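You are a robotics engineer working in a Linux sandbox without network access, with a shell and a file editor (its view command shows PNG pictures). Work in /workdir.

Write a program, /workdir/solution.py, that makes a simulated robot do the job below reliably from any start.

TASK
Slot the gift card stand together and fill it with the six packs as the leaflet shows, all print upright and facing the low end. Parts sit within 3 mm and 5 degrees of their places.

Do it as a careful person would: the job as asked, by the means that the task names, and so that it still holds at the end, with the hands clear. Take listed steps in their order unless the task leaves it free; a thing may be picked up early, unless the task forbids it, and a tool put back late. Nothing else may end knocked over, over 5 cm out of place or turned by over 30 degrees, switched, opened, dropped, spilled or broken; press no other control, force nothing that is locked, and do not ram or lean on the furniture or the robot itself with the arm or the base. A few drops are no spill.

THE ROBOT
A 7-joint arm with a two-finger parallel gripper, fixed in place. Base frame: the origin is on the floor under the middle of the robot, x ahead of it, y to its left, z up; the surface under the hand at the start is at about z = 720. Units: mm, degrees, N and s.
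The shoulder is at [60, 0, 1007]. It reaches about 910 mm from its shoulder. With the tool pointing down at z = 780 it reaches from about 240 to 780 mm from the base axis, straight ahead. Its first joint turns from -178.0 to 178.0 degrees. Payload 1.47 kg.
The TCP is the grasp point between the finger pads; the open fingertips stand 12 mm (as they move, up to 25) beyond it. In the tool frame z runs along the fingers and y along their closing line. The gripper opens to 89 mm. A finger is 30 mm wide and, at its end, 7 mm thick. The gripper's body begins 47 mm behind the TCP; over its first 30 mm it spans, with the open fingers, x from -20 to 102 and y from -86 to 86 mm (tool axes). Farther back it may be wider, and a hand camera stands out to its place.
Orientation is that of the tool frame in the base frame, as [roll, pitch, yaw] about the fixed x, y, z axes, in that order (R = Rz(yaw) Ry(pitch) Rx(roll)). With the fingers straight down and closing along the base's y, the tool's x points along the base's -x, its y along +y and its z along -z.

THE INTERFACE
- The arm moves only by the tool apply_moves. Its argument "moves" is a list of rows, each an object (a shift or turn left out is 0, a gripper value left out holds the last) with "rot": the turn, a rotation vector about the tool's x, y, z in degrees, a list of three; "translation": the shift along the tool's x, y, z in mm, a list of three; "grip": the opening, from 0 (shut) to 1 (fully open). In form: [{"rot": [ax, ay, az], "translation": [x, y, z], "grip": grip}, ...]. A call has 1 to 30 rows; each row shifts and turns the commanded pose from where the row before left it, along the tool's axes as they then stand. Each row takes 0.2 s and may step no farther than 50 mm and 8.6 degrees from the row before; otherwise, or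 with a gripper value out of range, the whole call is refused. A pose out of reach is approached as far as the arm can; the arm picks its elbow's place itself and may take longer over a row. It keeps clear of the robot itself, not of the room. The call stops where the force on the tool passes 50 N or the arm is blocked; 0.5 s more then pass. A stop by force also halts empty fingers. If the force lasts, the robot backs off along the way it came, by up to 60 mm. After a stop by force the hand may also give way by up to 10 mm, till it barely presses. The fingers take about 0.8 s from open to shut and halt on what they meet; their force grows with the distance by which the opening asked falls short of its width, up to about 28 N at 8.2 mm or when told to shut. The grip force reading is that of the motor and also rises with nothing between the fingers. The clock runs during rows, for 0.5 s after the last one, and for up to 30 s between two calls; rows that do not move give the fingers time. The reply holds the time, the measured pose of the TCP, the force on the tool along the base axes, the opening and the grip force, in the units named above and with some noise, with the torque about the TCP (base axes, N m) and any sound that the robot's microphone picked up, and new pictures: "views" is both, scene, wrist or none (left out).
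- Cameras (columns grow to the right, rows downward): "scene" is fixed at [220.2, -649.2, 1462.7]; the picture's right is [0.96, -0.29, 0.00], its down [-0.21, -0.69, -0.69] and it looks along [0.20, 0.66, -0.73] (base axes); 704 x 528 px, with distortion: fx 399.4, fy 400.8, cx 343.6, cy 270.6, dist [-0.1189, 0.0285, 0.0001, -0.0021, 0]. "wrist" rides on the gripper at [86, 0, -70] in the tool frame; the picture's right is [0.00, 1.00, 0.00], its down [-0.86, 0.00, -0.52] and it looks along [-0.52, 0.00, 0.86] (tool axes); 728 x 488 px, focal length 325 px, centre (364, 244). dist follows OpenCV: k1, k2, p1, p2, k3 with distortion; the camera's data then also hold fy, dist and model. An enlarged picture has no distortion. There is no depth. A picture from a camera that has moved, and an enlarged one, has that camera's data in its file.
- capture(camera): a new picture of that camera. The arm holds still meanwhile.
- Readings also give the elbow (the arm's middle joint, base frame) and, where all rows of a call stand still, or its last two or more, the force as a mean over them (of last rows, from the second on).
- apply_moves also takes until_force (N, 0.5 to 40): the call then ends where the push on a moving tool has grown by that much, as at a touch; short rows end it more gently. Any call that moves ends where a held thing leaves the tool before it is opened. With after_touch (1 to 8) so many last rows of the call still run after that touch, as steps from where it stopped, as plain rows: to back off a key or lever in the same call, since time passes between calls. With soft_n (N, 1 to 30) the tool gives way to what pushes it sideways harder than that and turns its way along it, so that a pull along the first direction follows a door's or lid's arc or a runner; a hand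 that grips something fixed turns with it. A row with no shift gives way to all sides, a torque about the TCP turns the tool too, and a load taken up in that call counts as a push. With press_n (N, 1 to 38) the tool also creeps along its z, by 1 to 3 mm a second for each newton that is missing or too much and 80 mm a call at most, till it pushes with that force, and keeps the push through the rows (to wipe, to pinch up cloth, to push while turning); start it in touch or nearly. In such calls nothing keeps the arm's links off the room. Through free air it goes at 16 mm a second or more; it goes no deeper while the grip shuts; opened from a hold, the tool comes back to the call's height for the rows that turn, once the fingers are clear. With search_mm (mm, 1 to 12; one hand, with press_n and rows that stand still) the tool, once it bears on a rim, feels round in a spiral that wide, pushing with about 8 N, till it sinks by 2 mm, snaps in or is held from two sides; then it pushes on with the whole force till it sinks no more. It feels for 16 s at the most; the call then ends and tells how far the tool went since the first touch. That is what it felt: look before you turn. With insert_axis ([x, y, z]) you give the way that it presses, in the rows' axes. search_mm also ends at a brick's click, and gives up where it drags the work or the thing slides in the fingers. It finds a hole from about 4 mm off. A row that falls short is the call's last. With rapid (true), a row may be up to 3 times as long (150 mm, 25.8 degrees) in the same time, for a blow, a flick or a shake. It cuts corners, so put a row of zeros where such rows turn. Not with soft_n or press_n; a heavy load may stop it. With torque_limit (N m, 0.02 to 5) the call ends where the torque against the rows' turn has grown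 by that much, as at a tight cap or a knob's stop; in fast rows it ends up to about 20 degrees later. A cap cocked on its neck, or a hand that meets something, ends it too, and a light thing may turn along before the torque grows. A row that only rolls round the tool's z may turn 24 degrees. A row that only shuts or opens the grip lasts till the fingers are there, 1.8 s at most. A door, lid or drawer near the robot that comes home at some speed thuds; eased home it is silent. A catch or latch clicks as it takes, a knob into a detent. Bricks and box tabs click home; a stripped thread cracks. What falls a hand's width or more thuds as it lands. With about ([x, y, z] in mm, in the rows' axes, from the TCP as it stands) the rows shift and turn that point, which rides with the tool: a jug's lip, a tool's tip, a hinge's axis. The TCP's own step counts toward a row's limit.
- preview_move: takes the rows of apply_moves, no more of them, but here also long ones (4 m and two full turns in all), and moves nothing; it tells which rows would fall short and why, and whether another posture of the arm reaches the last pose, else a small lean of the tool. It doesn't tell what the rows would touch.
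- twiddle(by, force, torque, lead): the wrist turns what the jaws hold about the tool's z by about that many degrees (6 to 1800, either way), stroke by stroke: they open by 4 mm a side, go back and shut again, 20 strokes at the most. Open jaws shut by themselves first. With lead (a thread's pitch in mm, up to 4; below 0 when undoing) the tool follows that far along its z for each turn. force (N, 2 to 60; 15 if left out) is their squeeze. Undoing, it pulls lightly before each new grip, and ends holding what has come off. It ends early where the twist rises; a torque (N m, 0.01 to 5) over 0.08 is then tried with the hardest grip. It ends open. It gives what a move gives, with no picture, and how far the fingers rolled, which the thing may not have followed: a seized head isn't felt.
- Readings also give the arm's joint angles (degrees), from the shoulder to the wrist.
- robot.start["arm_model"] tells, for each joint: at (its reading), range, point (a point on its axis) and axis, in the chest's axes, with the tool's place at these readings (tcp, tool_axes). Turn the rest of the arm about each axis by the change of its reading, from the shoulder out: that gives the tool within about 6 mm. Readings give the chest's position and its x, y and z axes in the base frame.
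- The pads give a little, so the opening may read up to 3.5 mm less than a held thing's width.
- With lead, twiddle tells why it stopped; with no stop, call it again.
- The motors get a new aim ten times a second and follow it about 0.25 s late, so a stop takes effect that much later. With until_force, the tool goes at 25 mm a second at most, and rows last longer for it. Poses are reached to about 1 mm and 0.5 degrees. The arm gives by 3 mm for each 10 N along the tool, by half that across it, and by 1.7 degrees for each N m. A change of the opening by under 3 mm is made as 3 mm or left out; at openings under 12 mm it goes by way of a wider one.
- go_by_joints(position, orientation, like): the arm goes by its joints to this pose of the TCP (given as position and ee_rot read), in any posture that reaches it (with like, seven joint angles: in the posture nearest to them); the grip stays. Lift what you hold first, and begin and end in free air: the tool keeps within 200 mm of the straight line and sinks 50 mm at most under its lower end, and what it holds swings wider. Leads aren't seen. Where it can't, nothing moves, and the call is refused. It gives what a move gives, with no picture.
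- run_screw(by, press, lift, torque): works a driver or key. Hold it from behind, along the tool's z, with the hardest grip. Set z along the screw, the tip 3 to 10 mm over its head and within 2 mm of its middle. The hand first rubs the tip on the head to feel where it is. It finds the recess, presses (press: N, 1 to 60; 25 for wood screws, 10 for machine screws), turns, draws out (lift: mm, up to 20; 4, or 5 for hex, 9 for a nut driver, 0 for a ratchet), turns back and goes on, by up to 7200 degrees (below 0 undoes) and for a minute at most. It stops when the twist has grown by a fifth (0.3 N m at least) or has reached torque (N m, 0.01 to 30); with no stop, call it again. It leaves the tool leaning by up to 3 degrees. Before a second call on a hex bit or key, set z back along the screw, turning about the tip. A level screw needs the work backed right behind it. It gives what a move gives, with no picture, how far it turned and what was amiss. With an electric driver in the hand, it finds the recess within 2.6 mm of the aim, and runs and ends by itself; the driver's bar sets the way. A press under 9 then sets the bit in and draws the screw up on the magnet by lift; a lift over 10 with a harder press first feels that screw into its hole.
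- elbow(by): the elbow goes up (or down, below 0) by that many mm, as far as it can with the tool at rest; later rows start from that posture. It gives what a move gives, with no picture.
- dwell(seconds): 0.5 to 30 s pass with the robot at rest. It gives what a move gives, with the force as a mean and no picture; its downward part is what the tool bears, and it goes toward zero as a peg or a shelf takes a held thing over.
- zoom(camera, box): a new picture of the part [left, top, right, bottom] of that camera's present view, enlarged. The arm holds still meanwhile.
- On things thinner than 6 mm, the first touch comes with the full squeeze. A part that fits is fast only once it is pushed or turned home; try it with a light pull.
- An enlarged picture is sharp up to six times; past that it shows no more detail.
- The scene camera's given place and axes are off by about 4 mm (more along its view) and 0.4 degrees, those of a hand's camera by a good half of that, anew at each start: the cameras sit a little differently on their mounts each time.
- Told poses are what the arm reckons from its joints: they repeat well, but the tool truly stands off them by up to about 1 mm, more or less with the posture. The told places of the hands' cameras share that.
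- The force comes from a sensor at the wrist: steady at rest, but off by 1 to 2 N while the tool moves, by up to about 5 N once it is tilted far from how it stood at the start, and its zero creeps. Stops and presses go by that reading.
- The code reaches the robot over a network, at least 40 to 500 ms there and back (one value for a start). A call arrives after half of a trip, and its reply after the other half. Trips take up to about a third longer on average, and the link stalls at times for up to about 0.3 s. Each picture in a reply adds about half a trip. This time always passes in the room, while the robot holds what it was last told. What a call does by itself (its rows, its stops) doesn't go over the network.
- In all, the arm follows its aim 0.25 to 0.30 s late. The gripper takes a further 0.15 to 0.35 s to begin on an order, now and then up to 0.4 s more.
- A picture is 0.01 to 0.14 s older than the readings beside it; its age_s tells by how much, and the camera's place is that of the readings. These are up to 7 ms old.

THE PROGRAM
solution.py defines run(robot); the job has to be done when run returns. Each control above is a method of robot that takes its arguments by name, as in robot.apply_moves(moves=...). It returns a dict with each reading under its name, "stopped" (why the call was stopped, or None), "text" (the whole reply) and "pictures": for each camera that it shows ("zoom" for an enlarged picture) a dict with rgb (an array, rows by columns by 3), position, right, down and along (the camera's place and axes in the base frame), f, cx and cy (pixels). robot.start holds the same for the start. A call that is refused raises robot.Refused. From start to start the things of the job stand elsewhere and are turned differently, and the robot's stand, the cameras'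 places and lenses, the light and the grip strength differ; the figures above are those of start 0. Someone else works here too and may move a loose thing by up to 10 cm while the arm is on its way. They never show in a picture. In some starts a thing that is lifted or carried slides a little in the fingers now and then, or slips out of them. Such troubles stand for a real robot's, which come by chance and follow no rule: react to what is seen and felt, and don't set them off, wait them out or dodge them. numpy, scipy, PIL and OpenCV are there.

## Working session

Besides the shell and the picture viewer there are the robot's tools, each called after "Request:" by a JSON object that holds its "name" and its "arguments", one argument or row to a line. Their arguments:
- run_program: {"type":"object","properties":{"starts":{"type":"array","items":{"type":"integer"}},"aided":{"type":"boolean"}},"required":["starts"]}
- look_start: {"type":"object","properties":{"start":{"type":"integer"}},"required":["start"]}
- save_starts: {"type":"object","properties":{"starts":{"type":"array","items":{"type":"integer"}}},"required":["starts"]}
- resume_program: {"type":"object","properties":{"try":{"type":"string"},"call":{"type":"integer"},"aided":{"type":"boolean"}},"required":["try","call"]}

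Start 0 reads:
t: 0.0
position: [348.4, 139.8, 1072.6]
ee_rot: [-180.0, 0.0, -180.0]
contact_force: [0.0, 0.0, 0.0]
ft_torque: [0.0, 0.0, 0.0]
grip_width: 88.8
gripper_force: 0.0
joint angles: [60.5, -35.0, -25.0, 127.5, -14.1, 85.0, -139.1]
elbow: [15.9, -123.0, 1273.9]
chest position: [-0.0, -0.0, 1007.2]
chest axes: [[1.0, 0.0, 0.0], [0.0, 1.0, 0.0], [0.0, 0.0, 1.0]]
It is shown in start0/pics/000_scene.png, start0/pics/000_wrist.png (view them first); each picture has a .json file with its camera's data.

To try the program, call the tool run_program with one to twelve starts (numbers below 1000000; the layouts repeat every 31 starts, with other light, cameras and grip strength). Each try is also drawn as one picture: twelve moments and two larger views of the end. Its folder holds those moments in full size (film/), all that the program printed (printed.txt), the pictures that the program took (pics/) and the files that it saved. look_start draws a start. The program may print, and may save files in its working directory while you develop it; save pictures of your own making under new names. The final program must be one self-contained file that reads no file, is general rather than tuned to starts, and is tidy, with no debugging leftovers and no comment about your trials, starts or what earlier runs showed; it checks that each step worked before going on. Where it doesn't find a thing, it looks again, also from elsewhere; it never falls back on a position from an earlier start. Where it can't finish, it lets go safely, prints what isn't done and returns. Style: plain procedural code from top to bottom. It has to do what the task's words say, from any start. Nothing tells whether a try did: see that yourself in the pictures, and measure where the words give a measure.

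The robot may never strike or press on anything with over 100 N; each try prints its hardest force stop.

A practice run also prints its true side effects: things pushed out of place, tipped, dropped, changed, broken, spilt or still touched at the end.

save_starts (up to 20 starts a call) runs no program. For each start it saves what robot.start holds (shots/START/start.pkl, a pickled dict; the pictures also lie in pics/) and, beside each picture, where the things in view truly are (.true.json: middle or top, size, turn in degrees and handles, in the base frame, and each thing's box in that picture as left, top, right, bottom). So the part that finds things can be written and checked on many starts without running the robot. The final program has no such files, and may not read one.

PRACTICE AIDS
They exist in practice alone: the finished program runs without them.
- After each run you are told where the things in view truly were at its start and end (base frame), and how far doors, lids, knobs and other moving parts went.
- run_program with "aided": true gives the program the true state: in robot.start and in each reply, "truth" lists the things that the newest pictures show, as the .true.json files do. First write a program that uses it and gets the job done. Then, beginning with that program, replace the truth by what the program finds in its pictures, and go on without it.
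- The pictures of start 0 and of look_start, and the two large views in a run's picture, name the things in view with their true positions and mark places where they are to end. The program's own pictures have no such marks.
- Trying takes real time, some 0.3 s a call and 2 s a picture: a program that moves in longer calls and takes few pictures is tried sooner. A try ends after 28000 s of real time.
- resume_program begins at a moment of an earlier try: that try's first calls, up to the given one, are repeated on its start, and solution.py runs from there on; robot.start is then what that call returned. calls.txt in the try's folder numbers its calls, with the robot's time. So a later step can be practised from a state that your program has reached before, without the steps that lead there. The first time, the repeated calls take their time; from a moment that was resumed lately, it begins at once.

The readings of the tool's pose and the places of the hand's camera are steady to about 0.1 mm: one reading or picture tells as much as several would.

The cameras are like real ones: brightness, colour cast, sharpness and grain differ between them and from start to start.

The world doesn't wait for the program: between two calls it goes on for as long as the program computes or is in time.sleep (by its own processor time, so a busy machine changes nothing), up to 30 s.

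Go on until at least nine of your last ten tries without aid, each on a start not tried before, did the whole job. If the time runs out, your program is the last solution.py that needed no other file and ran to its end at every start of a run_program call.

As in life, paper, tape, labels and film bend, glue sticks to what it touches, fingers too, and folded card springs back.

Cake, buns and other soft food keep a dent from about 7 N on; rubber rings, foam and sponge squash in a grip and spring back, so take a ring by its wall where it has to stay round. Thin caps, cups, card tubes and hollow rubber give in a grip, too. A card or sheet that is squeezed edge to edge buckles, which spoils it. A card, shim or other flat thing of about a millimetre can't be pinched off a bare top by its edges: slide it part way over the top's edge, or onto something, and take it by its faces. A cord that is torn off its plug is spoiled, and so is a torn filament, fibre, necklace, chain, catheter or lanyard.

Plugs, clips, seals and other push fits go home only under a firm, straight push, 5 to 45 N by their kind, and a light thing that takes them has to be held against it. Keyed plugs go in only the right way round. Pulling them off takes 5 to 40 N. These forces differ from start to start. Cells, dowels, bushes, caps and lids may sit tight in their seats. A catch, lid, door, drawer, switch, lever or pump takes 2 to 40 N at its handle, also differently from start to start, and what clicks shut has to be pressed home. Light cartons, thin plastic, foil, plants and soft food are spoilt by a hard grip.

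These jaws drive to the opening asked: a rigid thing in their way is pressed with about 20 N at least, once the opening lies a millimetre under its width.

```bash
cd /workdir; ls -laR . | head -50; cat start0/pics/*.json; nproc; free -g; python3 -V
```

```text
.:
total 16
drwxr-xr-x  4 agent agent 4096 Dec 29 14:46 .
drwxr-xr-x 22 root  root  4096 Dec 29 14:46 ..
drwxr-xr-x  2 agent agent 4096 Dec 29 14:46 pics
drwxr-xr-x  3 agent agent 4096 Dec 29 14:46 start0

./pics:
total 8
drwxr-xr-x 2 agent agent 4096 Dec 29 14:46 .
drwxr-xr-x 4 agent agent 4096 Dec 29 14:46 ..

./start0:
total 12
drwxr-xr-x 3 agent agent 4096 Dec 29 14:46 .
drwxr-xr-x 4 agent agent 4096 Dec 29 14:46 ..
drwxr-xr-x 2 agent agent 4096 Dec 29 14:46 pics

./start0/pics:
total 1000
drwxr-xr-x 2 agent agent   4096 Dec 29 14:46 .
drwxr-xr-x 3 agent agent   4096 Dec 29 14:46 ..
-rw-r--r-- 1 agent agent    275 Jan  1  1970 000_scene.json
-rw-r--r-- 1 agent agent 577024 Jan  1  1970 000_scene.png
-rw-r--r-- 1 agent agent    195 Jan  1  1970 000_wrist.json
-rw-r--r-- 1 agent agent 426603 Jan  1  1970 000_wrist.png
{"position": [220.2, -649.2, 1462.7], "right": [0.9581, -0.2864, 0.0], "down": [-0.2078, -0.695, -0.6883], "along": [0.1972, 0.6595, -0.7254], "f": 399.4, "cx": 343.6, "cy": 270.6, "fy": 400.8, "dist": [-0.1189, 0.0285, 0.0001, -0.0021, 0], "model": "radial", "age_s": 0.068}{"position": [262.1, 140.2, 1143.8], "right": [0.0015, 1.0, -0.0018], "down": [0.8552, -0.0002, 0.5182], "along": [0.5182, -0.0024, -0.8552], "f": 324.9, "cx": 364.0, "cy": 244.0, "age_s": 0.048}2
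               total        used        free      shared  buff/cache   available
Mem:               3           0           3           0           0           3
Swap:              0           0           0
Python 3.13.15
```

View /workdir/start0/pics/000_scene.png

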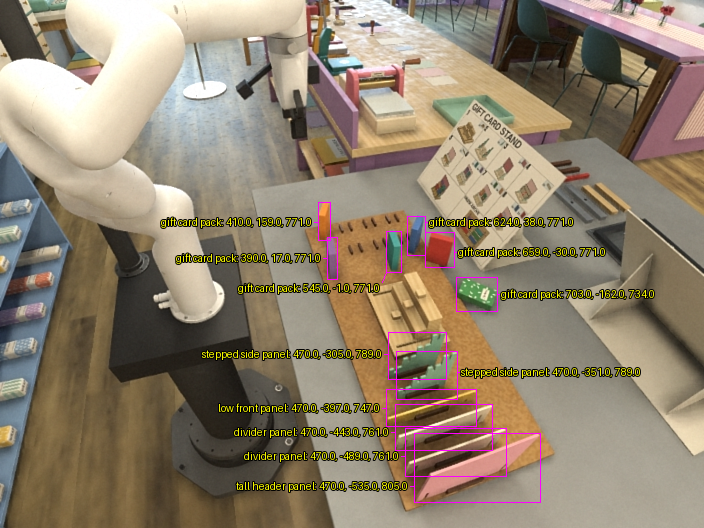

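View /workdir/start0/pics/000_wrist.png

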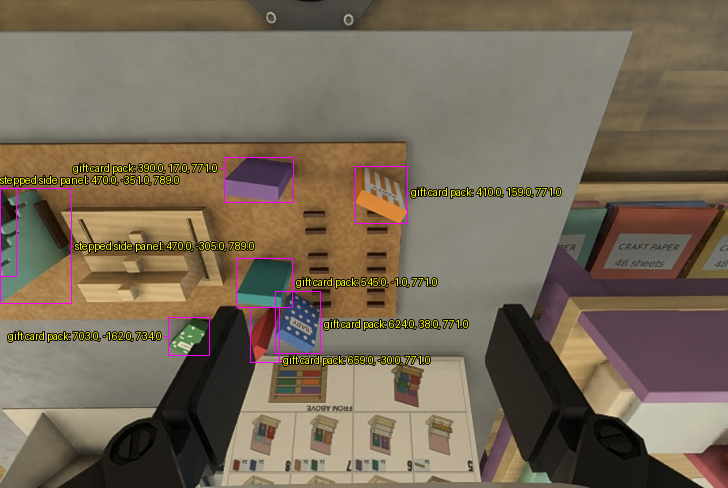

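Request:
{"name": "save_starts", "arguments": {
  "starts": [0,1,2,3,4,5,6,7,8,9,10,11,12,13,14,15,16,17,18,19]
}}

```text
shots/0: start.pkl, pics/000_scene.true.json, pics/000_wrist.true.json
shots/1: start.pkl, pics/000_scene.true.json, pics/000_wrist.true.json
shots/2: start.pkl, pics/000_scene.true.json, pics/000_wrist.true.json
shots/3: start.pkl, pics/000_scene.true.json, pics/000_wrist.true.json
shots/4: start.pkl, pics/000_scene.true.json, pics/000_wrist.true.json
shots/5: start.pkl, pics/000_scene.true.json, pics/000_wrist.true.json
shots/6: start.pkl, pics/000_scene.true.json, pics/000_wrist.true.json
shots/7: start.pkl, pics/000_scene.true.json, pics/000_wrist.true.json
shots/8: start.pkl, pics/000_scene.true.json, pics/000_wrist.true.json
shots/9: start.pkl, pics/000_scene.true.json, pics/000_wrist.true.json
shots/10: start.pkl, pics/000_scene.true.json, pics/000_wrist.true.json
shots/11: start.pkl, pics/000_scene.true.json, pics/000_wrist.true.json
shots/12: start.pkl, pics/000_scene.true.json, pics/000_wrist.true.json
shots/13: start.pkl, pics/000_scene.true.json, pics/000_wrist.true.json
shots/14: start.pkl, pics/000_scene.true.json, pics/000_wrist.true.json
shots/15: start.pkl, pics/000_scene.true.json, pics/000_wrist.true.json
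shots/16: start.pkl, pics/000_scene.true.json, pics/000_wrist.true.json
shots/17: start.pkl, pics/000_scene.true.json, pics/000_wrist.true.json
shots/18: start.pkl, pics/000_scene.true.json, pics/000_wrist.true.json
shots/19: start.pkl, pics/000_scene.true.json, pics/000_wrist.true.json
```

Request:
{"name": "look_start", "arguments": {
  "start": 1
}}

```text
t: 0.0
position: [390.6, 35.5, 1079.2]
ee_rot: [180.0, 0.2, -179.8]
contact_force: [0.0, 0.0, 0.0]
ft_torque: [0.0, 0.0, 0.0]
grip_width: 88.9
gripper_force: 0.1
joint angles: [75.3, -47.9, -44.0, 123.0, -31.3, 94.7, -140.7]
elbow: [45.9, -195.0, 1231.0]
chest position: [-0.1, 0.1, 1007.0]
chest axes: [[1.0, 0.0, 0.0], [0.0, 1.0, 0.0], [0.0, 0.0, 1.0]]
pictures: runs/002_start1/pics/000_scene.png, runs/002_start1/pics/000_wrist.png
```

```bash
cd /workdir; cat shots/0/pics/000_scene.true.json; echo; cat shots/0/pics/000_wrist.true.json; echo; python3 -c "
import pickle
d=pickle.load(open('shots/0/start.pkl','rb'))
for k,v in d.items():
    if k=='pictures':
        for c,p in v.items(): print(c,{a:(b if a!='rgb' else b.shape) for a,b in p.items()})
    else: print(k,v)
"; pip list 2>/dev/null
```

```text
{"time_s": 0.0, "things": [{"name": "stepped side panel", "centre": [470.0, -305.0, 789.0], "size": [4.0, 104.0, 120.0], "yaw": -90.0, "tilt": 0, "foot_top_z": [729.0, 849.0], "box": [388, 332, 446, 379]}, {"name": "stepped side panel", "centre": [470.0, -351.0, 789.0], "size": [4.0, 104.0, 120.0], "yaw": -90.0, "tilt": 0, "foot_top_z": [729.0, 849.0], "box": [396, 351, 457, 399]}, {"name": "low front panel", "centre": [470.0, -397.0, 747.0], "size": [180.0, 4.0, 36.0], "yaw": 180.0, "tilt": 0, "foot_top_z": [729.0, 765.0], "box": [386, 389, 476, 426]}, {"name": "divider panel", "centre": [470.0, -443.0, 761.0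], "size": [180.0, 4.0, 64.0], "yaw": 180.0, "tilt": 0, "foot_top_z": [729.0, 793.0], "box": [395, 404, 492, 450]}, {"name": "divider panel", "centre": [470.0, -489.0, 761.0], "size": [180.0, 4.0, 64.0], "yaw": 180.0, "tilt": 0, "foot_top_z": [729.0, 793.0], "box": [405, 428, 506, 476]}, {"name": "tall header panel", "centre": [470.0, -535.0, 805.0], "size": [180.0, 4.0, 152.0], "yaw": 180.0, "tilt": 0, "foot_top_z": [729.0, 881.0], "box": [414, 433, 540, 502]}, {"name": "gift card pack", "centre": [659.0, -30.0, 771.0], "size": [58.0, 18.0, 85.0], "yaw": 141.0, "tilt": 0, "foot_top_z": [729.0, 814.0], "box": [425, 232, 454, 267]}, {"name": "gift card pack", "centre": [624.0, 38.0, 771.0], "size": [58.0, 18.0, 85.0], "yaw": -131.0, "tilt": 0, "foot_top_z": [729.0, 814.0], "box": [407, 216, 425, 255]}, {"name": "gift card pack", "centre": [410.0, 159.0, 771.0], "size": [58.0, 18.0, 85.0], "yaw": -117.0, "tilt": 0, "foot_top_z": [729.0, 814.0], "box": [318, 202, 330, 240]}, {"name": "gift card pack", "centre": [703.0, -162.0, 734.0], "size": [58.0, 18.0, 85.0], "yaw": -134.0, "tilt": 94, "foot_top_z": [720.0, 748.0], "box": [456, 277, 497, 311]}, {"name": "gift card pack", "centre": [390.0, 17.0, 771.0], "size": [58.0, 18.0, 85.0], "yaw": 81.0, "tilt": 0, "foot_top_z": [729.0, 814.0], "box": [327, 237, 337, 279]}, {"name": "gift card pack", "centre": [545.0, -1.0, 771.0], "size": [58.0, 18.0, 85.0], "yaw": 82.0, "tilt": 0, "foot_top_z": [729.0, 814.0], "box": [386, 231, 401, 272]}]}
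{"time_s": 0.0, "things": [{"name": "stepped side panel", "centre": [470.0, -305.0, 789.0], "size": [4.0, 104.0, 120.0], "yaw": -90.0, "tilt": 0, "foot_top_z": [729.0, 849.0], "box": [0, 188, 71, 303]}, {"name": "stepped side panel", "centre": [470.0, -351.0, 789.0], "size": [4.0, 104.0, 120.0], "yaw": -90.0, "tilt": 0, "foot_top_z": [729.0, 849.0], "box": [0, 188, 16, 276]}, {"name": "low front panel", "centre": [470.0, -397.0, 747.0], "size": [180.0, 4.0, 36.0], "yaw": 180.0, "tilt": 0, "foot_top_z": [729.0, 765.0]}, {"name": "divider panel", "centre": [470.0, -443.0, 761.0], "size": [180.0, 4.0, 64.0], "yaw": 180.0, "tilt": 0, "foot_top_z": [729.0, 793.0]}, {"name": "divider panel", "centre": [470.0, -489.0, 761.0], "size": [180.0, 4.0, 64.0], "yaw": 180.0, "tilt": 0, "foot_top_z": [729.0, 793.0]}, {"name": "tall header panel", "centre": [470.0, -535.0, 805.0], "size": [180.0, 4.0, 152.0], "yaw": 180.0, "tilt": 0, "foot_top_z": [729.0, 881.0]}, {"name": "gift card pack", "centre": [659.0, -30.0, 771.0], "size": [58.0, 18.0, 85.0], "yaw": 141.0, "tilt": 0, "foot_top_z": [729.0, 814.0], "box": [250, 307, 279, 362]}, {"name": "gift card pack", "centre": [624.0, 38.0, 771.0], "size": [58.0, 18.0, 85.0], "yaw": -131.0, "tilt": 0, "foot_top_z": [729.0, 814.0], "box": [275, 291, 320, 353]}, {"name": "gift card pack", "centre": [410.0, 159.0, 771.0], "size": [58.0, 18.0, 85.0], "yaw": -117.0, "tilt": 0, "foot_top_z": [729.0, 814.0], "box": [355, 166, 407, 223]}, {"name": "gift card pack", "centre": [703.0, -162.0, 734.0], "size": [58.0, 18.0, 85.0], "yaw": -134.0, "tilt": 94, "foot_top_z": [720.0, 748.0], "box": [168, 317, 209, 355]}, {"name": "gift card pack", "centre": [390.0, 17.0, 771.0], "size": [58.0, 18.0, 85.0], "yaw": 81.0, "tilt": 0, "foot_top_z": [729.0, 814.0], "box":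 [224, 157, 293, 202]}, {"name": "gift card pack", "centre": [545.0, -1.0, 771.0], "size": [58.0, 18.0, 85.0], "yaw": 82.0, "tilt": 0, "foot_top_z": [729.0, 814.0], "box": [236, 258, 292, 307]}]}
stopped None
text t: 0.0
position: [348.4, 139.8, 1072.6]
ee_rot: [-180.0, 0.0, -180.0]
contact_force: [0.0, 0.0, 0.0]
ft_torque: [0.0, 0.0, 0.0]
grip_width: 88.8
gripper_force: 0.0
joint angles: [60.5, -35.0, -25.0, 127.5, -14.1, 85.0, -139.1]
elbow: [15.9, -123.0, 1273.9]
chest position: [-0.0, -0.0, 1007.2]
chest axes: [[1.0, 0.0, 0.0], [0.0, 1.0, 0.0], [0.0, 0.0, 1.0]]
t 0.0
position [348.4, 139.8, 1072.6]
ee_rot [-180.0, 0.0, -180.0]
contact_force [0.0, 0.0, 0.0]
ft_torque [0.0, 0.0, 0.0]
grip_width 88.8
gripper_force 0.0
joint angles [60.5, -35.0, -25.0, 127.5, -14.1, 85.0, -139.1]
elbow [15.9, -123.0, 1273.9]
chest position [-0.0, -0.0, 1007.2]
chest axes [[1.0, 0.0, 0.0], [0.0, 1.0, 0.0], [0.0, 0.0, 1.0]]
scene {'position': array([ 220.2, -649.2, 1462.7]), 'right': array([ 0.9581, -0.2864,  0.    ]), 'down': array([-0.2078, -0.695 , -0.6883]), 'along': array([ 0.1972,  0.6595, -0.7254]), 'f': 399.4, 'cx': 343.6, 'cy': 270.6, 'fy': 400.8, 'dist': array([-1.189e-01,  2.850e-02,  1.000e-04, -2.100e-03,  0.000e+00]), 'model': 'radial', 'age_s': 0.068, 'rgb': (528, 704, 3)}
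wrist {'position': array([ 262.1,  140.2, 1143.8]), 'right': array([ 0.0015,  1.    , -0.0018]), 'down': array([ 8.552e-01, -2.000e-04,  5.182e-01]), 'along': array([ 0.5182, -0.0024, -0.8552]), 'f': 324.9, 'cx': 364.0, 'cy': 244.0, 'age_s': 0.048, 'rgb': (488, 728, 3)}
arm_model {'at': [60.52, -35.01, -24.96, 127.55, -14.09, 85.04, -139.12], 'range': [[-175.0, 175.0], [-116.0, 118.0], [-175.0, 175.0], [-3.0, 181.0], [-175.0, 175.0], [-95.0, 178.0], [-175.0, 175.0]], 'point': [[60.0, 0.0, 0.0], [60.0, 0.0, 0.0], [-22.7, -146.3, 240.0], [15.8, -123.3, 267.3], [290.9, 90.1, 312.5], [290.9, 90.1, 312.5], [348.4, 139.9, 215.5]], 'axis': [[0.0, 0.0, 1.0], [-0.8706, 0.4921, 0.0], [-0.2823, -0.4994, 0.8191], [-0.6192, 0.747, 0.2421], [0.753, 0.6523, -0.0868], [-0.6548, 0.7558, -0.0004], [0.0, -0.0005, -1.0]], 'slides': [False, False, False, False, False, False, False], 'tcp': [348.4, 139.8, 65.7], 'tool_axes': [[-1.0, -0.0003, 0.0], [-0.0003, 1.0, -0.0005], [0.0, -0.0005, -1.0]]}
```

View /workdir/runs/002_start1/pics/000_scene.png

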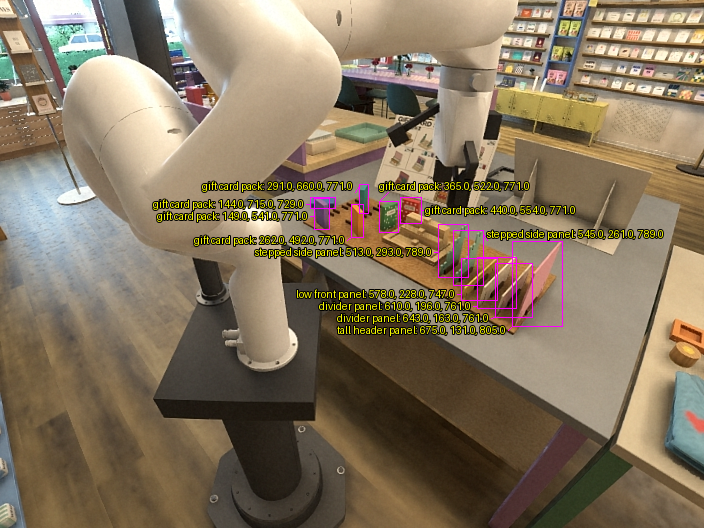

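View /workdir/runs/002_start1/pics/000_wrist.png

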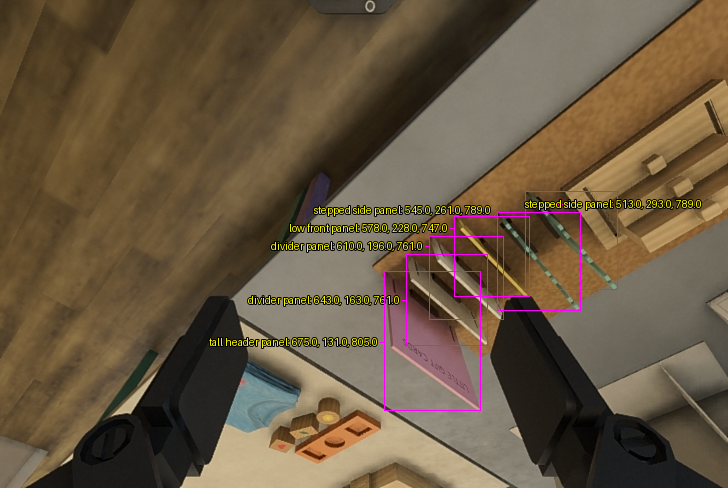

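Request:
{"name": "save_starts", "arguments": {
  "starts": [20,21,22,23,24,25,26,27,28,29,30,31,32,33]
}}

```text
shots/20: start.pkl, pics/000_scene.true.json, pics/000_wrist.true.json
shots/21: start.pkl, pics/000_scene.true.json, pics/000_wrist.true.json
shots/22: start.pkl, pics/000_scene.true.json, pics/000_wrist.true.json
shots/23: start.pkl, pics/000_scene.true.json, pics/000_wrist.true.json
shots/24: start.pkl, pics/000_scene.true.json, pics/000_wrist.true.json
shots/25: start.pkl, pics/000_scene.true.json, pics/000_wrist.true.json
shots/26: start.pkl, pics/000_scene.true.json, pics/000_wrist.true.json
shots/27: start.pkl, pics/000_scene.true.json, pics/000_wrist.true.json
shots/28: start.pkl, pics/000_scene.true.json, pics/000_wrist.true.json
shots/29: start.pkl, pics/000_scene.true.json, pics/000_wrist.true.json
shots/30: start.pkl, pics/000_scene.true.json, pics/000_wrist.true.json
shots/31: start.pkl, pics/000_scene.true.json, pics/000_wrist.true.json
shots/32: start.pkl, pics/000_scene.true.json, pics/000_wrist.true.json
shots/33: start.pkl, pics/000_scene.true.json, pics/000_wrist.true.json
```

```bash
cd /workdir; mkdir -p dev; cat > dev/survey.py <<'E'
import pickle,json,numpy as np,cv2
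for s in range(34):
    d=pickle.load(open(f'shots/{s}/start.pkl','rb'))
    th={}
    for c in ('scene','wrist'):
        for t in json.load(open(f'shots/{s}/pics/000_{c}.true.json'))['things']:
            th[(t['name'],tuple(t['centre']))]=t
    print('START',s,d['position'],d['ee_rot'],'cam',d['pictures']['scene']['position'],d['pictures']['scene']['rgb'].shape,d['pictures']['wrist']['rgb'].shape,d['pictures']['wrist']['f'], d['chest position'])
    for t in th.values():
        print('   ',t['name'][:8],t['centre'],t['size'],t['yaw'],t['tilt'],t['foot_top_z'])
E
python3 dev/survey.py > dev/survey.txt; grep START dev/survey.txt; sed -n 1,80p dev/survey.txt
```

```text
START 0 [348.4, 139.8, 1072.6] [-180.0, 0.0, -180.0] cam [ 220.2 -649.2 1462.7] (528, 704, 3) (488, 728, 3) 324.9 [-0.0, -0.0, 1007.2]
START 1 [390.6, 35.5, 1079.2] [180.0, 0.2, -179.8] cam [ 220.  -499.  1302.8] (528, 704, 3) (488, 728, 3) 324.9 [-0.1, 0.1, 1007.0]
START 2 [267.5, 341.6, 1033.9] [-179.9, 0.0, 179.9] cam [ 220.2 -499.2 1462.6] (528, 704, 3) (488, 728, 3) 324.9 [-0.1, -0.1, 1007.0]
START 3 [391.6, -205.7, 1052.7] [180.0, 0.1, 180.0] cam [ 400.5  649.1 1302.9] (528, 704, 3) (488, 728, 3) 324.9 [0.2, 0.0, 1006.9]
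START 4 [138.5, 489.4, 997.1] [-180.0, 0.0, -180.0] cam [ 400.   499.8 1462.3] (528, 704, 3) (488, 728, 3) 324.9 [-0.1, -0.1, 1006.8]
START 5 [285.1, -306.4, 983.9] [179.9, 0.0, -180.0] cam [ 399.7 -499.5 1462.5] (528, 704, 3) (488, 728, 3) 324.9 [0.1, -0.2, 1007.0]
START 6 [309.2, 387.2, 988.0] [-180.0, 0.0, -180.0] cam [ 400.1 -649.  1462.7] (528, 704, 3) (488, 728, 3) 324.9 [-0.3, -0.2, 1007.2]
START 7 [429.0, 114.9, 1005.5] [-180.0, 0.0, 179.9] cam [ 399.8 -499.4 1462.4] (528, 704, 3) (488, 728, 3) 324.9 [0.1, -0.0, 1007.0]
START 8 [404.8, 207.9, 1063.1] [180.0, 0.0, -180.0] cam [  50.2 -649.2 1462.6] (528, 704, 3) (488, 728, 3) 324.9 [0.0, 0.2, 1007.1]
START 9 [173.8, 502.0, 1052.3] [180.0, 0.0, -180.0] cam [ 400.6 -499.1 1463.1] (528, 704, 3) (488, 728, 3) 324.9 [0.1, -0.1, 1007.0]
START 10 [185.0, 359.5, 1063.8] [180.0, -0.1, -180.0] cam [ 400.4 -498.9 1463. ] (528, 704, 3) (488, 728, 3) 324.9 [0.0, -0.1, 1007.0]
START 11 [456.7, 64.8, 1053.5] [180.0, 0.0, 179.9] cam [ 400.6 -499.4 1302.7] (528, 704, 3) (488, 728, 3) 324.9 [0.3, 0.1, 1007.0]
START 12 [481.5, -42.4, 1050.0] [-179.9, 0.1, 179.9] cam [ 220.1 -499.1 1302.6] (528, 704, 3) (488, 728, 3) 324.9 [0.0, -0.0, 1007.1]
START 13 [413.3, 208.5, 1021.5] [180.0, 0.0, -180.0] cam [ 220.6 -499.4 1302.6] (528, 704, 3) (488, 728, 3) 324.9 [-0.2, -0.0, 1007.0]
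START 14 [378.9, 98.6, 1079.6] [180.0, 0.0, -180.0] cam [  50.2 -648.9 1462.9] (528, 704, 3) (488, 728, 3) 324.9 [-0.1, -0.1, 1007.2]
START 15 [458.0, -64.6, 1073.6] [179.9, -0.1, 179.8] cam [ 220.5 -649.5 1462.5] (528, 704, 3) (488, 728, 3) 324.9 [0.1, 0.0, 1007.1]
START 16 [406.6, -217.0, 1026.9] [-180.0, 0.0, -179.9] cam [  50.5 -499.4 1302.6] (528, 704, 3) (488, 728, 3) 324.9 [-0.1, -0.0, 1007.0]
START 17 [74.1, 390.7, 989.2] [180.0, 0.0, -180.0] cam [ 220.4 -649.3 1462.6] (528, 704, 3) (488, 728, 3) 324.9 [0.1, -0.2, 1006.9]
START 18 [166.4, 377.9, 987.8] [-180.0, 0.0, 180.0] cam [ 220.9 -498.6 1462.7] (528, 704, 3) (488, 728, 3) 324.9 [-0.1, 0.1, 1007.0]
START 19 [470.8, 251.6, 1007.1] [180.0, 0.0, -179.9] cam [ 220.7 -499.6 1462.5] (528, 704, 3) (488, 728, 3) 324.9 [0.1, -0.1, 1007.0]
START 20 [325.4, -379.3, 1047.4] [-180.0, 0.0, 180.0] cam [ 400.2 -499.6 1302.4] (528, 704, 3) (488, 728, 3) 324.9 [0.1, 0.1, 1006.9]
START 21 [228.9, 437.3, 1024.4] [180.0, 0.0, 180.0] cam [ 400.2 -498.9 1462.9] (528, 704, 3) (488, 728, 3) 324.9 [0.0, -0.1, 1006.9]
START 22 [462.4, 5.0, 1067.8] [180.0, 0.0, -180.0] cam [  50.7 -649.4 1462.7] (528, 704, 3) (488, 728, 3) 324.9 [-0.0, 0.1, 1006.9]
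START 23 [337.2, 307.4, 1019.7] [179.9, 0.0, -179.9] cam [ 400.2  649.5 1462.5] (528, 704, 3) (488, 728, 3) 324.9 [0.1, 0.2, 1007.1]
START 24 [49.1, 488.9, 1020.2] [-179.9, 0.0, -180.0] cam [ 399.9 -499.2 1462.7] (528, 704, 3) (488, 728, 3) 324.9 [0.0, -0.0, 1007.1]
START 25 [45.2, 437.7, 1017.1] [180.0, 0.0, -180.0] cam [ 400.2 -498.9 1463. ] (528, 704, 3) (488, 728, 3) 324.9 [-0.2, 0.0, 1006.9]
START 26 [473.9, 245.1, 987.7] [-179.9, 0.1, 179.9] cam [ 220.5 -649.  1303. ] (528, 704, 3) (488, 728, 3) 324.9 [0.1, 0.1, 1007.0]
START 27 [459.3, -58.4, 1091.6] [-180.0, 0.0, -179.9] cam [ 399.7  499.4 1462.5] (528, 704, 3) (488, 728, 3) 324.9 [-0.1, -0.1, 1007.1]
START 28 [413.1, 208.7, 1061.2] [-179.9, 0.1, -179.8] cam [ 220.5 -499.4 1302.6] (528, 704, 3) (488, 728, 3) 324.9 [0.1, 0.1, 1007.1]
START 29 [372.0, 275.2, 1089.4] [-180.0, 0.0, 179.9] cam [  50.6 -649.2 1302.9] (528, 704, 3) (488, 728, 3) 324.9 [0.1, 0.1, 1007.0]
START 30 [261.9, 453.8, 1033.3] [180.0, 0.0, -180.0] cam [ 399.7 -499.1 1462.7] (528, 704, 3) (488, 728, 3) 324.9 [0.1, -0.1, 1006.9]
START 31 [428.8, -224.9, 1003.8] [180.0, 0.0, -180.0] cam [  51.1 -649.7 1303. ] (528, 704, 3) (488, 728, 3) 324.9 [-0.1, -0.2, 1006.9]
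START 32 [409.3, 216.3, 1063.2] [180.0, 0.0, 180.0] cam [ 400.   499.7 1462.4] (528, 704, 3) (488, 728, 3) 324.9 [0.0, -0.1, 1007.0]
START 33 [445.3, 126.0, 1038.7] [-180.0, 0.1, 179.9] cam [ 219.8 -648.9 1302.9] (528, 704, 3) (488, 728, 3) 324.9 [0.0, 0.0, 1006.9]
START 0 [348.4, 139.8, 1072.6] [-180.0, 0.0, -180.0] cam [ 220.2 -649.2 1462.7] (528, 704, 3) (488, 728, 3) 324.9 [-0.0, -0.0, 1007.2]
    stepped  [470.0, -305.0, 789.0] [4.0, 104.0, 120.0] -90.0 0 [729.0, 849.0]
    stepped  [470.0, -351.0, 789.0] [4.0, 104.0, 120.0] -90.0 0 [729.0, 849.0]
    low fron [470.0, -397.0, 747.0] [180.0, 4.0, 36.0] 180.0 0 [729.0, 765.0]
    divider  [470.0, -443.0, 761.0] [180.0, 4.0, 64.0] 180.0 0 [729.0, 793.0]
    divider  [470.0, -489.0, 761.0] [180.0, 4.0, 64.0] 180.0 0 [729.0, 793.0]
    tall hea [470.0, -535.0, 805.0] [180.0, 4.0, 152.0] 180.0 0 [729.0, 881.0]
    gift car [659.0, -30.0, 771.0] [58.0, 18.0, 85.0] 141.0 0 [729.0, 814.0]
    gift car [624.0, 38.0, 771.0] [58.0, 18.0, 85.0] -131.0 0 [729.0, 814.0]
    gift car [410.0, 159.0, 771.0] [58.0, 18.0, 85.0] -117.0 0 [729.0, 814.0]
    gift car [703.0, -162.0, 734.0] [58.0, 18.0, 85.0] -134.0 94 [720.0, 748.0]
    gift car [390.0, 17.0, 771.0] [58.0, 18.0, 85.0] 81.0 0 [729.0, 814.0]
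    gift car [545.0, -1.0, 771.0] [58.0, 18.0, 85.0] 82.0 0 [729.0, 814.0]
START 1 [390.6, 35.5, 1079.2] [180.0, 0.2, -179.8] cam [ 220.  -499.  1302.8] (528, 704, 3) (488, 728, 3) 324.9 [-0.1, 0.1, 1007.0]
    stepped  [513.0, 293.0, 789.0] [4.0, 104.0, 120.0] -45.0 0 [729.0, 849.0]
    stepped  [545.0, 261.0, 789.0] [4.0, 104.0, 120.0] -45.0 0 [729.0, 849.0]
    low fron [578.0, 228.0, 747.0] [180.0, 4.0, 36.0] -135.0 0 [729.0, 765.0]
    divider  [610.0, 196.0, 761.0] [180.0, 4.0, 64.0] -135.0 0 [729.0, 793.0]
    divider  [643.0, 163.0, 761.0] [180.0, 4.0, 64.0] -135.0 0 [729.0, 793.0]
    tall hea [675.0, 131.0, 805.0] [180.0, 4.0, 152.0] -135.0 0 [729.0, 881.0]
    gift car [440.0, 554.0, 771.0] [58.0, 18.0, 85.0] -33.0 0 [729.0, 814.0]
    gift car [144.0, 715.0, 729.0] [58.0, 18.0, 85.0] -91.0 90 [720.0, 738.0]
    gift car [262.0, 492.0, 771.0] [58.0, 18.0, 85.0] 110.0 0 [729.0, 814.0]
    gift car [365.0, 522.0, 771.0] [58.0, 18.0, 85.0] 38.0 0 [729.0, 814.0]
    gift car [149.0, 541.0, 771.0] [58.0, 18.0, 85.0] 122.0 0 [729.0, 814.0]
    gift car [291.0, 660.0, 771.0] [58.0, 18.0, 85.0] -106.0 0 [729.0, 814.0]
START 2 [267.5, 341.6, 1033.9] [-179.9, 0.0, 179.9] cam [ 220.2 -499.2 1462.6] (528, 704, 3) (488, 728, 3) 324.9 [-0.1, -0.1, 1007.0]
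    stepped  [513.0, 223.0, 789.0] [4.0, 104.0, 120.0] -45.0 0 [729.0, 849.0]
    stepped  [545.0, 190.0, 789.0] [4.0, 104.0, 120.0] -45.0 0 [729.0, 849.0]
    low fron [578.0, 158.0, 747.0] [180.0, 4.0, 36.0] -135.0 0 [729.0, 765.0]
    divider  [610.0, 125.0, 761.0] [180.0, 4.0, 64.0] -135.0 0 [729.0, 793.0]
    divider  [643.0, 92.0, 761.0] [180.0, 4.0, 64.0] -135.0 0 [729.0, 793.0]
    tall hea [675.0, 60.0, 805.0] [180.0, 4.0, 152.0] -135.0 0 [729.0, 881.0]
    gift car [387.0, 539.0, 771.0] [58.0, 18.0, 85.0] 47.0 0 [729.0, 814.0]
    gift car [328.0, 672.0, 771.0] [58.0, 18.0, 85.0] 147.0 0 [729.0, 814.0]
    gift car [110.0, 488.0, 771.0] [58.0, 18.0, 85.0] 0.0 0 [729.0, 814.0]
    gift car [402.0, 661.0, 762.0] [58.0, 18.0, 85.0] -41.0 0 [720.0, 805.0]
    gift car [264.0, 371.0, 771.0] [58.0, 18.0, 85.0] 60.0 0 [729.0, 814.0]
    gift car [269.0, 573.0, 771.0] [58.0, 18.0, 85.0] -21.0 0 [729.0, 814.0]
    stepped  [449.0, 343.0, 771.0] [190.0, 128.0, 84.0] -45.0 0 [729.0, 813.0]
    card sta [449.0, 343.0, 732.0] [740.0, 300.0, 25.0] -45.0 0 [720.0, 745.0]
START 3 [391.6, -205.7, 1052.7] [180.0, 0.1, 180.0] cam [ 400.5  649.1 1302.9] (528, 704, 3) (488, 728, 3) 324.9 [0.2, 0.0, 1006.9]
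    stepped  [470.0, -205.0, 789.0] [4.0, 104.0, 120.0] -90.0 0 [729.0, 849.0]
    stepped  [470.0, -251.0, 789.0] [4.0, 104.0, 120.0] -90.0 0 [729.0, 849.0]
    low fron [470.0, -297.0, 747.0] [180.0, 4.0, 36.0] -180.0 0 [729.0, 765.0]
    divider  [470.0, -343.0, 761.0] [180.0, 4.0, 64.0] -180.0 0 [729.0, 793.0]
    divider  [470.0, -389.0, 761.0] [180.0, 4.0, 64.0] 180.0 0 [729.0, 793.0]
    tall hea [470.0, -435.0, 805.0] [180.0, 4.0, 152.0] -180.0 0 [729.0, 881.0]
    gift car [657.0, 156.0, 771.0] [58.0, 18.0, 85.0] -28.0 0 [729.0, 814.0]
    gift car [659.0, 18.0, 771.0] [58.0, 18.0, 85.0] -109.0 0 [729.0, 814.0]
    gift car [392.0, 59.0, 771.0] [58.0, 18.0, 85.0] 41.0 0 [729.0, 814.0]
    gift car [571.0, 320.0, 762.0] [58.0, 18.0, 85.0] 168.0 0 [720.0, 805.0]
    gift car [447.0, 215.0, 771.0] [58.0, 18.0, 85.0] -99.0 0 [729.0, 814.0]
    gift car [552.0, 82.0, 771.0] [58.0, 18.0, 85.0] 104.0 0 [729.0, 814.0]
    stepped  [510.0, -75.0, 771.0] [190.0, 128.0, 84.0] -90.0 0 [729.0, 813.0]
    card sta [510.0, -75.0, 732.0] [740.0, 300.0, 25.0] -90.0 0 [720.0, 745.0]
START 4 [138.5, 489.4, 997.1] [-180.0, 0.0, -180.0] cam [ 400.   499.8 1462.3] (528, 704, 3) (488, 728, 3) 324.9 [-0.1, -0.1, 1006.8]
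    stepped  [477.0, 258.0, 789.0] [4.0, 104.0, 120.0] -45.0 0 [729.0, 849.0]
    stepped  [510.0, 225.0, 789.0] [4.0, 104.0, 120.0] -45.0 0 [729.0, 849.0]
    low fron [542.0, 193.0, 747.0] [180.0, 4.0, 36.0] -135.0 0 [729.0, 765.0]
    divider  [575.0, 160.0, 761.0] [180.0, 4.0, 64.0] -135.0 0 [729.0, 793.0]
    divider  [607.0, 128.0, 761.0] [180.0, 4.0, 64.0] -135.0 0 [729.0, 793.0]
    tall hea [640.0, 95.0, 805.0] [180.0, 4.0, 152.0] -135.0 0 [729.0, 881.0]
    gift car [279.0, 485.0, 771.0] [58.0, 18.0, 85.0] 13.0 0 [729.0, 814.0]
    gift car [361.0, 519.0, 771.0] [58.0, 18.0, 85.0] -123.0 0 [729.0, 814.0]
    gift car [243.0, 411.0, 771.0] [58.0, 18.0, 85.0] 41.0 0 [729.0, 814.0]
    gift car [468.0, 521.0, 771.0] [58.0, 18.0, 85.0] 75.0 0 [729.0, 814.0]
    gift car [166.0, 467.0, 771.0] [58.0, 18.0, 85.0] 105.0 0 [729.0, 814.0]
    gift car [377.0, 624.0, 771.0] [58.0, 18.0, 85.0] 168.0 0 [729.0, 814.0]
    stepped  [414.0, 378.0, 771.0] [190.0, 128.0, 84.0] -45.0 0 [729.0, 813.0]
    card sta [414.0, 378.0, 732.0] [740.0, 300.0, 25.0] -45.0 0 [720.0, 745.0]
START 5 [285.1, -306.4, 983.9] [179.9, 0.0, -180.0] cam [ 399.7 -499.5 1462.5] (528, 704, 3) (488, 728, 3) 324.9 [0.1, -0.2, 1007.0]
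    stepped  [470.0, -155.0, 789.0] [4.0, 104.0, 120.0] -90.0 0 [729.0, 849.0]
    stepped  [470.0, -201.0, 789.0] [4.0, 104.0, 120.0] -90.0 0 [729.0, 849.0]
    low fron [470.0, -247.0, 747.0] [180.0, 4.0, 36.0] 180.0 0 [729.0, 765.0]
    divider  [470.0, -293.0, 761.0] [180.0, 4.0, 64.0] 180.0 0 [729.0, 793.0]
    divider  [470.0, -339.0, 761.0] [180.0, 4.0, 64.0] 180.0 0 [729.0, 793.0]
    tall hea [470.0, -385.0, 805.0] [180.0, 4.0, 152.0] 180.0 0 [729.0, 881.0]
    gift car [616.0, 47.0, 771.0] [58.0, 18.0, 85.0] -27.0 0 [729.0, 814.0]
    gift car [598.0, 266.0, 771.0] [58.0, 18.0, 85.0] -174.0 0 [729.0, 814.0]
```

```bash
cd /workdir; cat > dev/survey2.py <<'E'
import pickle,json,numpy as np,cv2
for s in range(34):
    d=pickle.load(open(f'shots/{s}/start.pkl','rb'))
    th={}
    for c in ('scene','wrist'):
        for t in json.load(open(f'shots/{s}/pics/000_{c}.true.json'))['things']:
            th[(t['name'],tuple(t['centre']))]=t
    T=list(th.values())
    side=[t for t in T if t['name']=='stepped side panel']
    hd=[t for t in T if t['name'].startswith('tall')][0]
    yaw=side[0]['yaw']; a=np.radians(yaw)
    u=np.array([np.cos(a),np.sin(a)]); v=np.array([-u[1],u[0]])
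    o=np.array(side[0]['centre'][:2])-130*u+40*v
    print('S',s,'jig',o.round(),yaw, 'r',np.hypot(*o).round(), end=' | ')
    for t in T:
        r=np.array(t['centre'][:2])-o
        if t['name'].startswith('gift'): print(f"({r@u:.0f},{r@v:.0f},{t['centre'][2]:.0f} y{(t['yaw']-yaw+180)%360-180:.0f} t{t['tilt']})",end=' ')
    print()
    print('      ',[(t['name'][:3],round((np.array(t['centre'][:2])-o)@u),round((np.array(t['centre'][:2])-o)@v),round(t['yaw']-yaw)%360) for t in T if not t['name'].startswith('gift')]) if s<4 or s>30 else 0
names=set()
for s in range(34):
    for c in ('scene','wrist'):
        for t in json.load(open(f'shots/{s}/pics/000_{c}.true.json'))['things']: names.add((t['name'],tuple(t['size']),tuple(t.keys())))
for n in names: print(n)
ims=[cv2.resize(pickle.load(open(f'shots/{s}/start.pkl','rb'))['pictures']['scene']['rgb'][:,:,::-1],(440,330),interpolation=cv2.INTER_AREA) for s in range(32)]
for k in range(2):
    cv2.imwrite(f'dev/m{k}.png',np.vstack([np.hstack(ims[16*k+4*i:16*k+4*i+4]) for i in range(4)]))
E
python3 dev/survey2.py
```

```text
S 0 jig [ 510. -175.] -90.0 r 539.0 | (-145,149,771 y-129 t0) (-213,114,771 y-41 t0) (-334,-100,771 y-27 t0) (-13,193,734 y-44 t94) (-192,-120,771 y171 t0) (-174,35,771 y172 t0) 
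       [('ste', 130, -40, 0), ('ste', 176, -40, 0), ('low', 222, -40, 270), ('div', 268, -40, 270), ('div', 314, -40, 270), ('tal', 360, -40, 270)]
S 1 jig [449. 413.] -45.0 r 610.0 | (-106,93,771 y12 t0) (-429,-3,729 y-46 t90) (-188,-77,771 y155 t0) (-137,17,771 y83 t0) (-303,-122,771 y167 t0) (-286,63,771 y-61 t0) 
       [('ste', 130, -40, 0), ('ste', 175, -40, 0), ('low', 222, -40, 270), ('div', 267, -40, 270), ('div', 314, -40, 270), ('tal', 359, -40, 270)]
S 2 jig [449. 343.] -45.0 r 565.0 | (-183,94,771 y92 t0) (-318,147,771 y-168 t0) (-342,-138,771 y45 t0) (-258,191,762 y4 t0) (-151,-111,771 y105 t0) (-290,35,771 y24 t0) 
       [('ste', 130, -40, 0), ('ste', 176, -41, 0), ('low', 222, -40, 270), ('div', 268, -41, 270), ('div', 315, -41, 270), ('tal', 360, -41, 270), ('ste', 0, 0, 0), ('car', 0, 0, 0)]
S 3 jig [510. -75.] -90.0 r 515.0 | (-231,147,771 y62 t0) (-93,149,771 y-19 t0) (-134,-118,771 y131 t0) (-395,61,762 y-102 t0) (-290,-63,771 y-9 t0) (-157,42,771 y-166 t0) 
       [('ste', 130, -40, 0), ('ste', 176, -40, 0), ('low', 222, -40, 270), ('div', 268, -40, 270), ('div', 314, -40, 270), ('tal', 360, -40, 270), ('ste', 0, 0, 0), ('car', 0, 0, 0)]
S 4 jig [413. 378.] -45.0 r 560.0 | (-171,-19,771 y58 t0) (-137,63,771 y-78 t0) (-144,-97,771 y86 t0) (-62,140,771 y120 t0) (-238,-112,771 y150 t0) (-200,148,771 y-147 t0) 
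S 5 jig [510. -25.] -90.0 r 511.0 | (-72,106,771 y63 t0) (-291,88,771 y-84 t0) (-212,-112,771 y-56 t0) (-196,168,762 y169 t0) (-323,-105,771 y-58 t0) (-178,66,771 y50 t0) 
S 6 jig [555. 307.] -45.0 r 635.0 | (-250,195,734 y-127 t93) (-166,14,771 y-150 t0) (-333,-137,771 y-24 t0) (-117,112,771 y97 t0) (-151,-56,771 y-20 t0) (-426,-18,729 y103 t90) 
S 7 jig [510. -75.] -90.0 r 515.0 | (-287,20,771 y-154 t0) (-158,112,771 y-172 t0) (-325,-92,771 y-87 t0) (-60,129,771 y101 t0) (-146,-54,771 y131 t0) (-286,210,729 y149 t90) 
S 8 jig [ 510. -175.] -90.0 r 539.0 | (-330,148,771 y161 t0) (20,124,771 y-38 t0) (-286,-104,771 y43 t0) (-291,64,771 y-170 t0) (-202,-43,771 y-21 t0) (-169,139,771 y-11 t0) 
S 9 jig [555. 307.] -45.0 r 635.0 | (-85,206,729 y-178 t90) (-139,13,771 y74 t0) (-70,-127,771 y-152 t0) (-161,125,771 y129 t0) (-248,-136,771 y-143 t0) (-388,101,762 y106 t0) 
S 10 jig [590. 272.] -45.0 r 650.0 | (-154,14,771 y-83 t0) (-83,118,771 y-2 t0) (-233,-125,771 y-77 t0) (-361,120,771 y-89 t0) (-180,-90,771 y-98 t0) (-218,150,771 y136 t0) 
S 11 jig [510. -75.] -90.0 r 515.0 | (-189,208,762 y-39 t0) (-52,188,734 y53 t94) (-145,-97,771 y-145 t0) (-385,207,762 y-28 t0) (-424,-73,729 y-48 t90) (-163,30,771 y20 t0) 
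S 12 jig [510. -75.] -90.0 r 515.0 | (-129,79,771 y96 t0) (-193,205,762 y77 t0) (-338,-103,771 y-172 t0) (-363,-28,771 y99 t0) (-134,-115,771 y163 t0) (-274,125,771 y-135 t0) 
S 13 jig [ 510. -125.] -90.0 r 525.0 | (-210,204,762 y-17 t0) (20,105,771 y-47 t0) (-149,-57,771 y88 t0) (-383,166,762 y-147 t0) (-301,-136,771 y-87 t0) (-105,196,762 y-5 t0) 
S 14 jig [519. 272.] -45.0 r 586.0 | (-229,190,762 y-121 t0) (-142,128,771 y-27 t0) (-173,-138,771 y44 t0) (-200,49,771 y-99 t0) (-24,-132,771 y-107 t0) (-328,205,729 y10 t90) 
S 15 jig [ 510. -175.] -90.0 r 539.0 | (-75,126,771 y155 t0) (-16,148,771 y-93 t0) (-284,-51,771 y97 t0) (-225,198,729 y-54 t90) (3,-91,771 y-12 t0) (-366,25,771 y72 t0) 
S 16 jig [510. -75.] -90.0 r 515.0 | (-190,37,771 y86 t0) (-158,124,771 y-152 t0) (-395,-47,762 y94 t0) (-243,200,729 y134 t90) (-277,-92,771 y-84 t0) (18,146,771 y-11 t0) 
S 17 jig [449. 343.] -45.0 r 565.0 | (-217,166,762 y-170 t0) (-13,162,762 y177 t0) (-417,-17,733 y-149 t90) (-394,48,767 y171 t12) (-295,-82,771 y33 t0) (-144,82,771 y-162 t0) 
S 18 jig [449. 343.] -45.0 r 565.0 | (-138,109,771 y109 t0) (-166,29,771 y-81 t0) (-158,-97,771 y-12 t0) (-424,116,729 y129 t90) (-26,-135,771 y82 t0) (-260,207,729 y-19 t90) 
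S 19 jig [ 510. -175.] -90.0 r 539.0 | (-292,58,771 y26 t0) (-223,144,771 y-85 t0) (-177,-96,771 y140 t0) (-131,139,771 y-61 t0) (-332,-124,771 y-12 t0) (-215,60,771 y167 t0) 
S 20 jig [ 510. -175.] -90.0 r 539.0 | (-202,132,771 y-68 t0) (-316,194,729 y64 t90) (-223,-123,771 y-84 t0) (-82,114,771 y-175 t0) (-88,-122,771 y-22 t0) (-358,137,771 y63 t0) 
S 21 jig [484. 307.] -45.0 r 574.0 | (-304,77,771 y-67 t0) (-166,56,771 y76 t0) (-431,-64,729 y98 t90) (-185,143,771 y-34 t0) (-116,-135,771 y-65 t0) (-105,128,771 y-37 t0) 
S 22 jig [ 510. -175.] -90.0 r 539.0 | (-418,150,734 y-135 t90) (-87,143,771 y146 t0) (-140,-83,771 y71 t0) (-329,173,762 y-157 t0) (-54,-108,771 y114 t0) (-276,-20,771 y-74 t0) 
S 23 jig [519. 343.] -45.0 r 623.0 | (-173,113,771 y129 t0) (-143,-26,771 y-124 t0) (-209,-104,771 y15 t0) (-63,108,771 y164 t0) (-131,-127,771 y-116 t0) (-284,82,771 y-126 t0) 
S 24 jig [449. 413.] -45.0 r 610.0 | (-171,-32,771 y78 t0) (-52,197,734 y-138 t94) (-318,-116,771 y175 t0) (-283,46,771 y49 t0) (-122,-128,771 y80 t0) (-88,129,771 y-4 t0) 
S 25 jig [449. 413.] -45.0 r 610.0 | (-413,41,734 y146 t93) (-206,112,771 y-46 t0) (-263,-132,771 y100 t0) (-277,73,771 y161 t0) (-181,-81,771 y22 t0) (-182,13,771 y97 t0) 
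S 26 jig [484. 378.] -45.0 r 615.0 | (-105,95,771 y-175 t0) (-366,-14,771 y-71 t0) (-424,-94,729 y-109 t90) (-276,202,762 y110 t0) (-207,-108,771 y90 t0) (-192,4,771 y117 t0) 
S 27 jig [484. 307.] -45.0 r 574.0 | (-365,21,771 y112 t0) (-195,-32,771 y-83 t0) (-306,-97,771 y121 t0) (-78,118,771 y-68 t0) (-387,-97,762 y-85 t0) (-147,51,771 y167 t0) 
S 28 jig [ 510. -175.] -90.0 r 539.0 | (-436,10,729 y-106 t90) (-395,148,762 y-148 t0) (-359,-84,771 y-86 t0) (-255,207,729 y-161 t90) (-142,-90,771 y36 t0) (2,117,771 y-135 t0) 
S 29 jig [555. 237.] -45.0 r 604.0 | (-189,12,771 y56 t0) (-163,194,762 y141 t0) (-327,-101,771 y178 t0) (-289,97,771 y160 t0) (-181,-48,771 y12 t0) (-186,94,771 y165 t0) 
S 30 jig [484. 307.] -45.0 r 574.0 | (-349,-7,771 y-14 t0) (1,135,771 y15 t0) (-57,-133,771 y-133 t0) (-74,90,771 y7 t0) (-338,-95,771 y179 t0) (-128,98,771 y-87 t0) 
S 31 jig [ 510. -175.] -90.0 r 539.0 | (-145,149,771 y-129 t0) (-213,114,771 y-41 t0) (-334,-100,771 y-27 t0) (-13,193,734 y-44 t94) (-192,-120,771 y171 t0) (-174,35,771 y172 t0) 
       [('ste', 130, -40, 0), ('ste', 176, -40, 0), ('low', 222, -40, 270), ('div', 268, -40, 270), ('div', 314, -40, 270), ('tal', 360, -40, 270), ('ste', 0, 0, 0), ('car', 0, 0, 0)]
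S 32 jig [449. 413.] -45.0 r 610.0 | (-106,93,771 y12 t0) (-429,-3,729 y-47 t90) (-188,-77,771 y155 t0) (-137,17,771 y83 t0) (-303,-122,771 y167 t0) (-286,63,771 y-61 t0) 
       [('ste', 130, -40, 0), ('ste', 175, -40, 0), ('low', 222, -40, 270), ('div', 267, -40, 270), ('div', 314, -40, 270), ('tal', 359, -40, 270), ('ste', -1, 0, 0), ('car', -1, 0, 0)]
S 33 jig [449. 343.] -45.0 r 565.0 | (-183,94,771 y92 t0) (-318,147,771 y-168 t0) (-342,-138,771 y45 t0) (-258,191,762 y4 t0) (-151,-111,771 y105 t0) (-290,35,771 y24 t0) 
       [('ste', 130, -40, 0), ('ste', 176, -41, 0), ('low', 222, -40, 270), ('div', 268, -41, 270), ('div', 315, -41, 270), ('tal', 360, -41, 270), ('ste', 0, 0, 0), ('car', 0, 0, 0)]
('stepped side panel', (4.0, 104.0, 120.0), ('name', 'centre', 'size', 'yaw', 'tilt', 'foot_top_z', 'box'))
('stepped side panel', (4.0, 104.0, 120.0), ('name', 'centre', 'size', 'yaw', 'tilt', 'foot_top_z'))
('gift card pack', (58.0, 18.0, 85.0), ('name', 'centre', 'size', 'yaw', 'tilt', 'foot_top_z', 'box'))
('low front panel', (180.0, 4.0, 36.0), ('name', 'centre', 'size', 'yaw', 'tilt', 'foot_top_z'))
('divider panel', (180.0, 4.0, 64.0), ('name', 'centre', 'size', 'yaw', 'tilt', 'foot_top_z', 'box'))
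('tall header panel', (180.0, 4.0, 152.0), ('name', 'centre', 'size', 'yaw', 'tilt', 'foot_top_z', 'box'))
('gift card pack', (58.0, 18.0, 85.0), ('name', 'centre', 'size', 'yaw', 'tilt', 'foot_top_z'))
('stepped stand base', (190.0, 128.0, 84.0), ('name', 'centre', 'size', 'yaw', 'tilt', 'foot_top_z', 'box'))
('divider panel', (180.0, 4.0, 64.0), ('name', 'centre', 'size', 'yaw', 'tilt', 'foot_top_z'))
('tall header panel', (180.0, 4.0, 152.0), ('name', 'centre', 'size', 'yaw', 'tilt', 'foot_top_z'))
('card stand leaflet', (420.0, 193.0, 265.0), ('name', 'centre', 'size', 'yaw', 'tilt', 'foot_top_z', 'box'))
('low front panel', (180.0, 4.0, 36.0), ('name', 'centre', 'size', 'yaw', 'tilt', 'foot_top_z', 'box'))
('card stand kit board', (740.0, 300.0, 25.0), ('name', 'centre', 'size', 'yaw', 'tilt', 'foot_top_z', 'box'))
```

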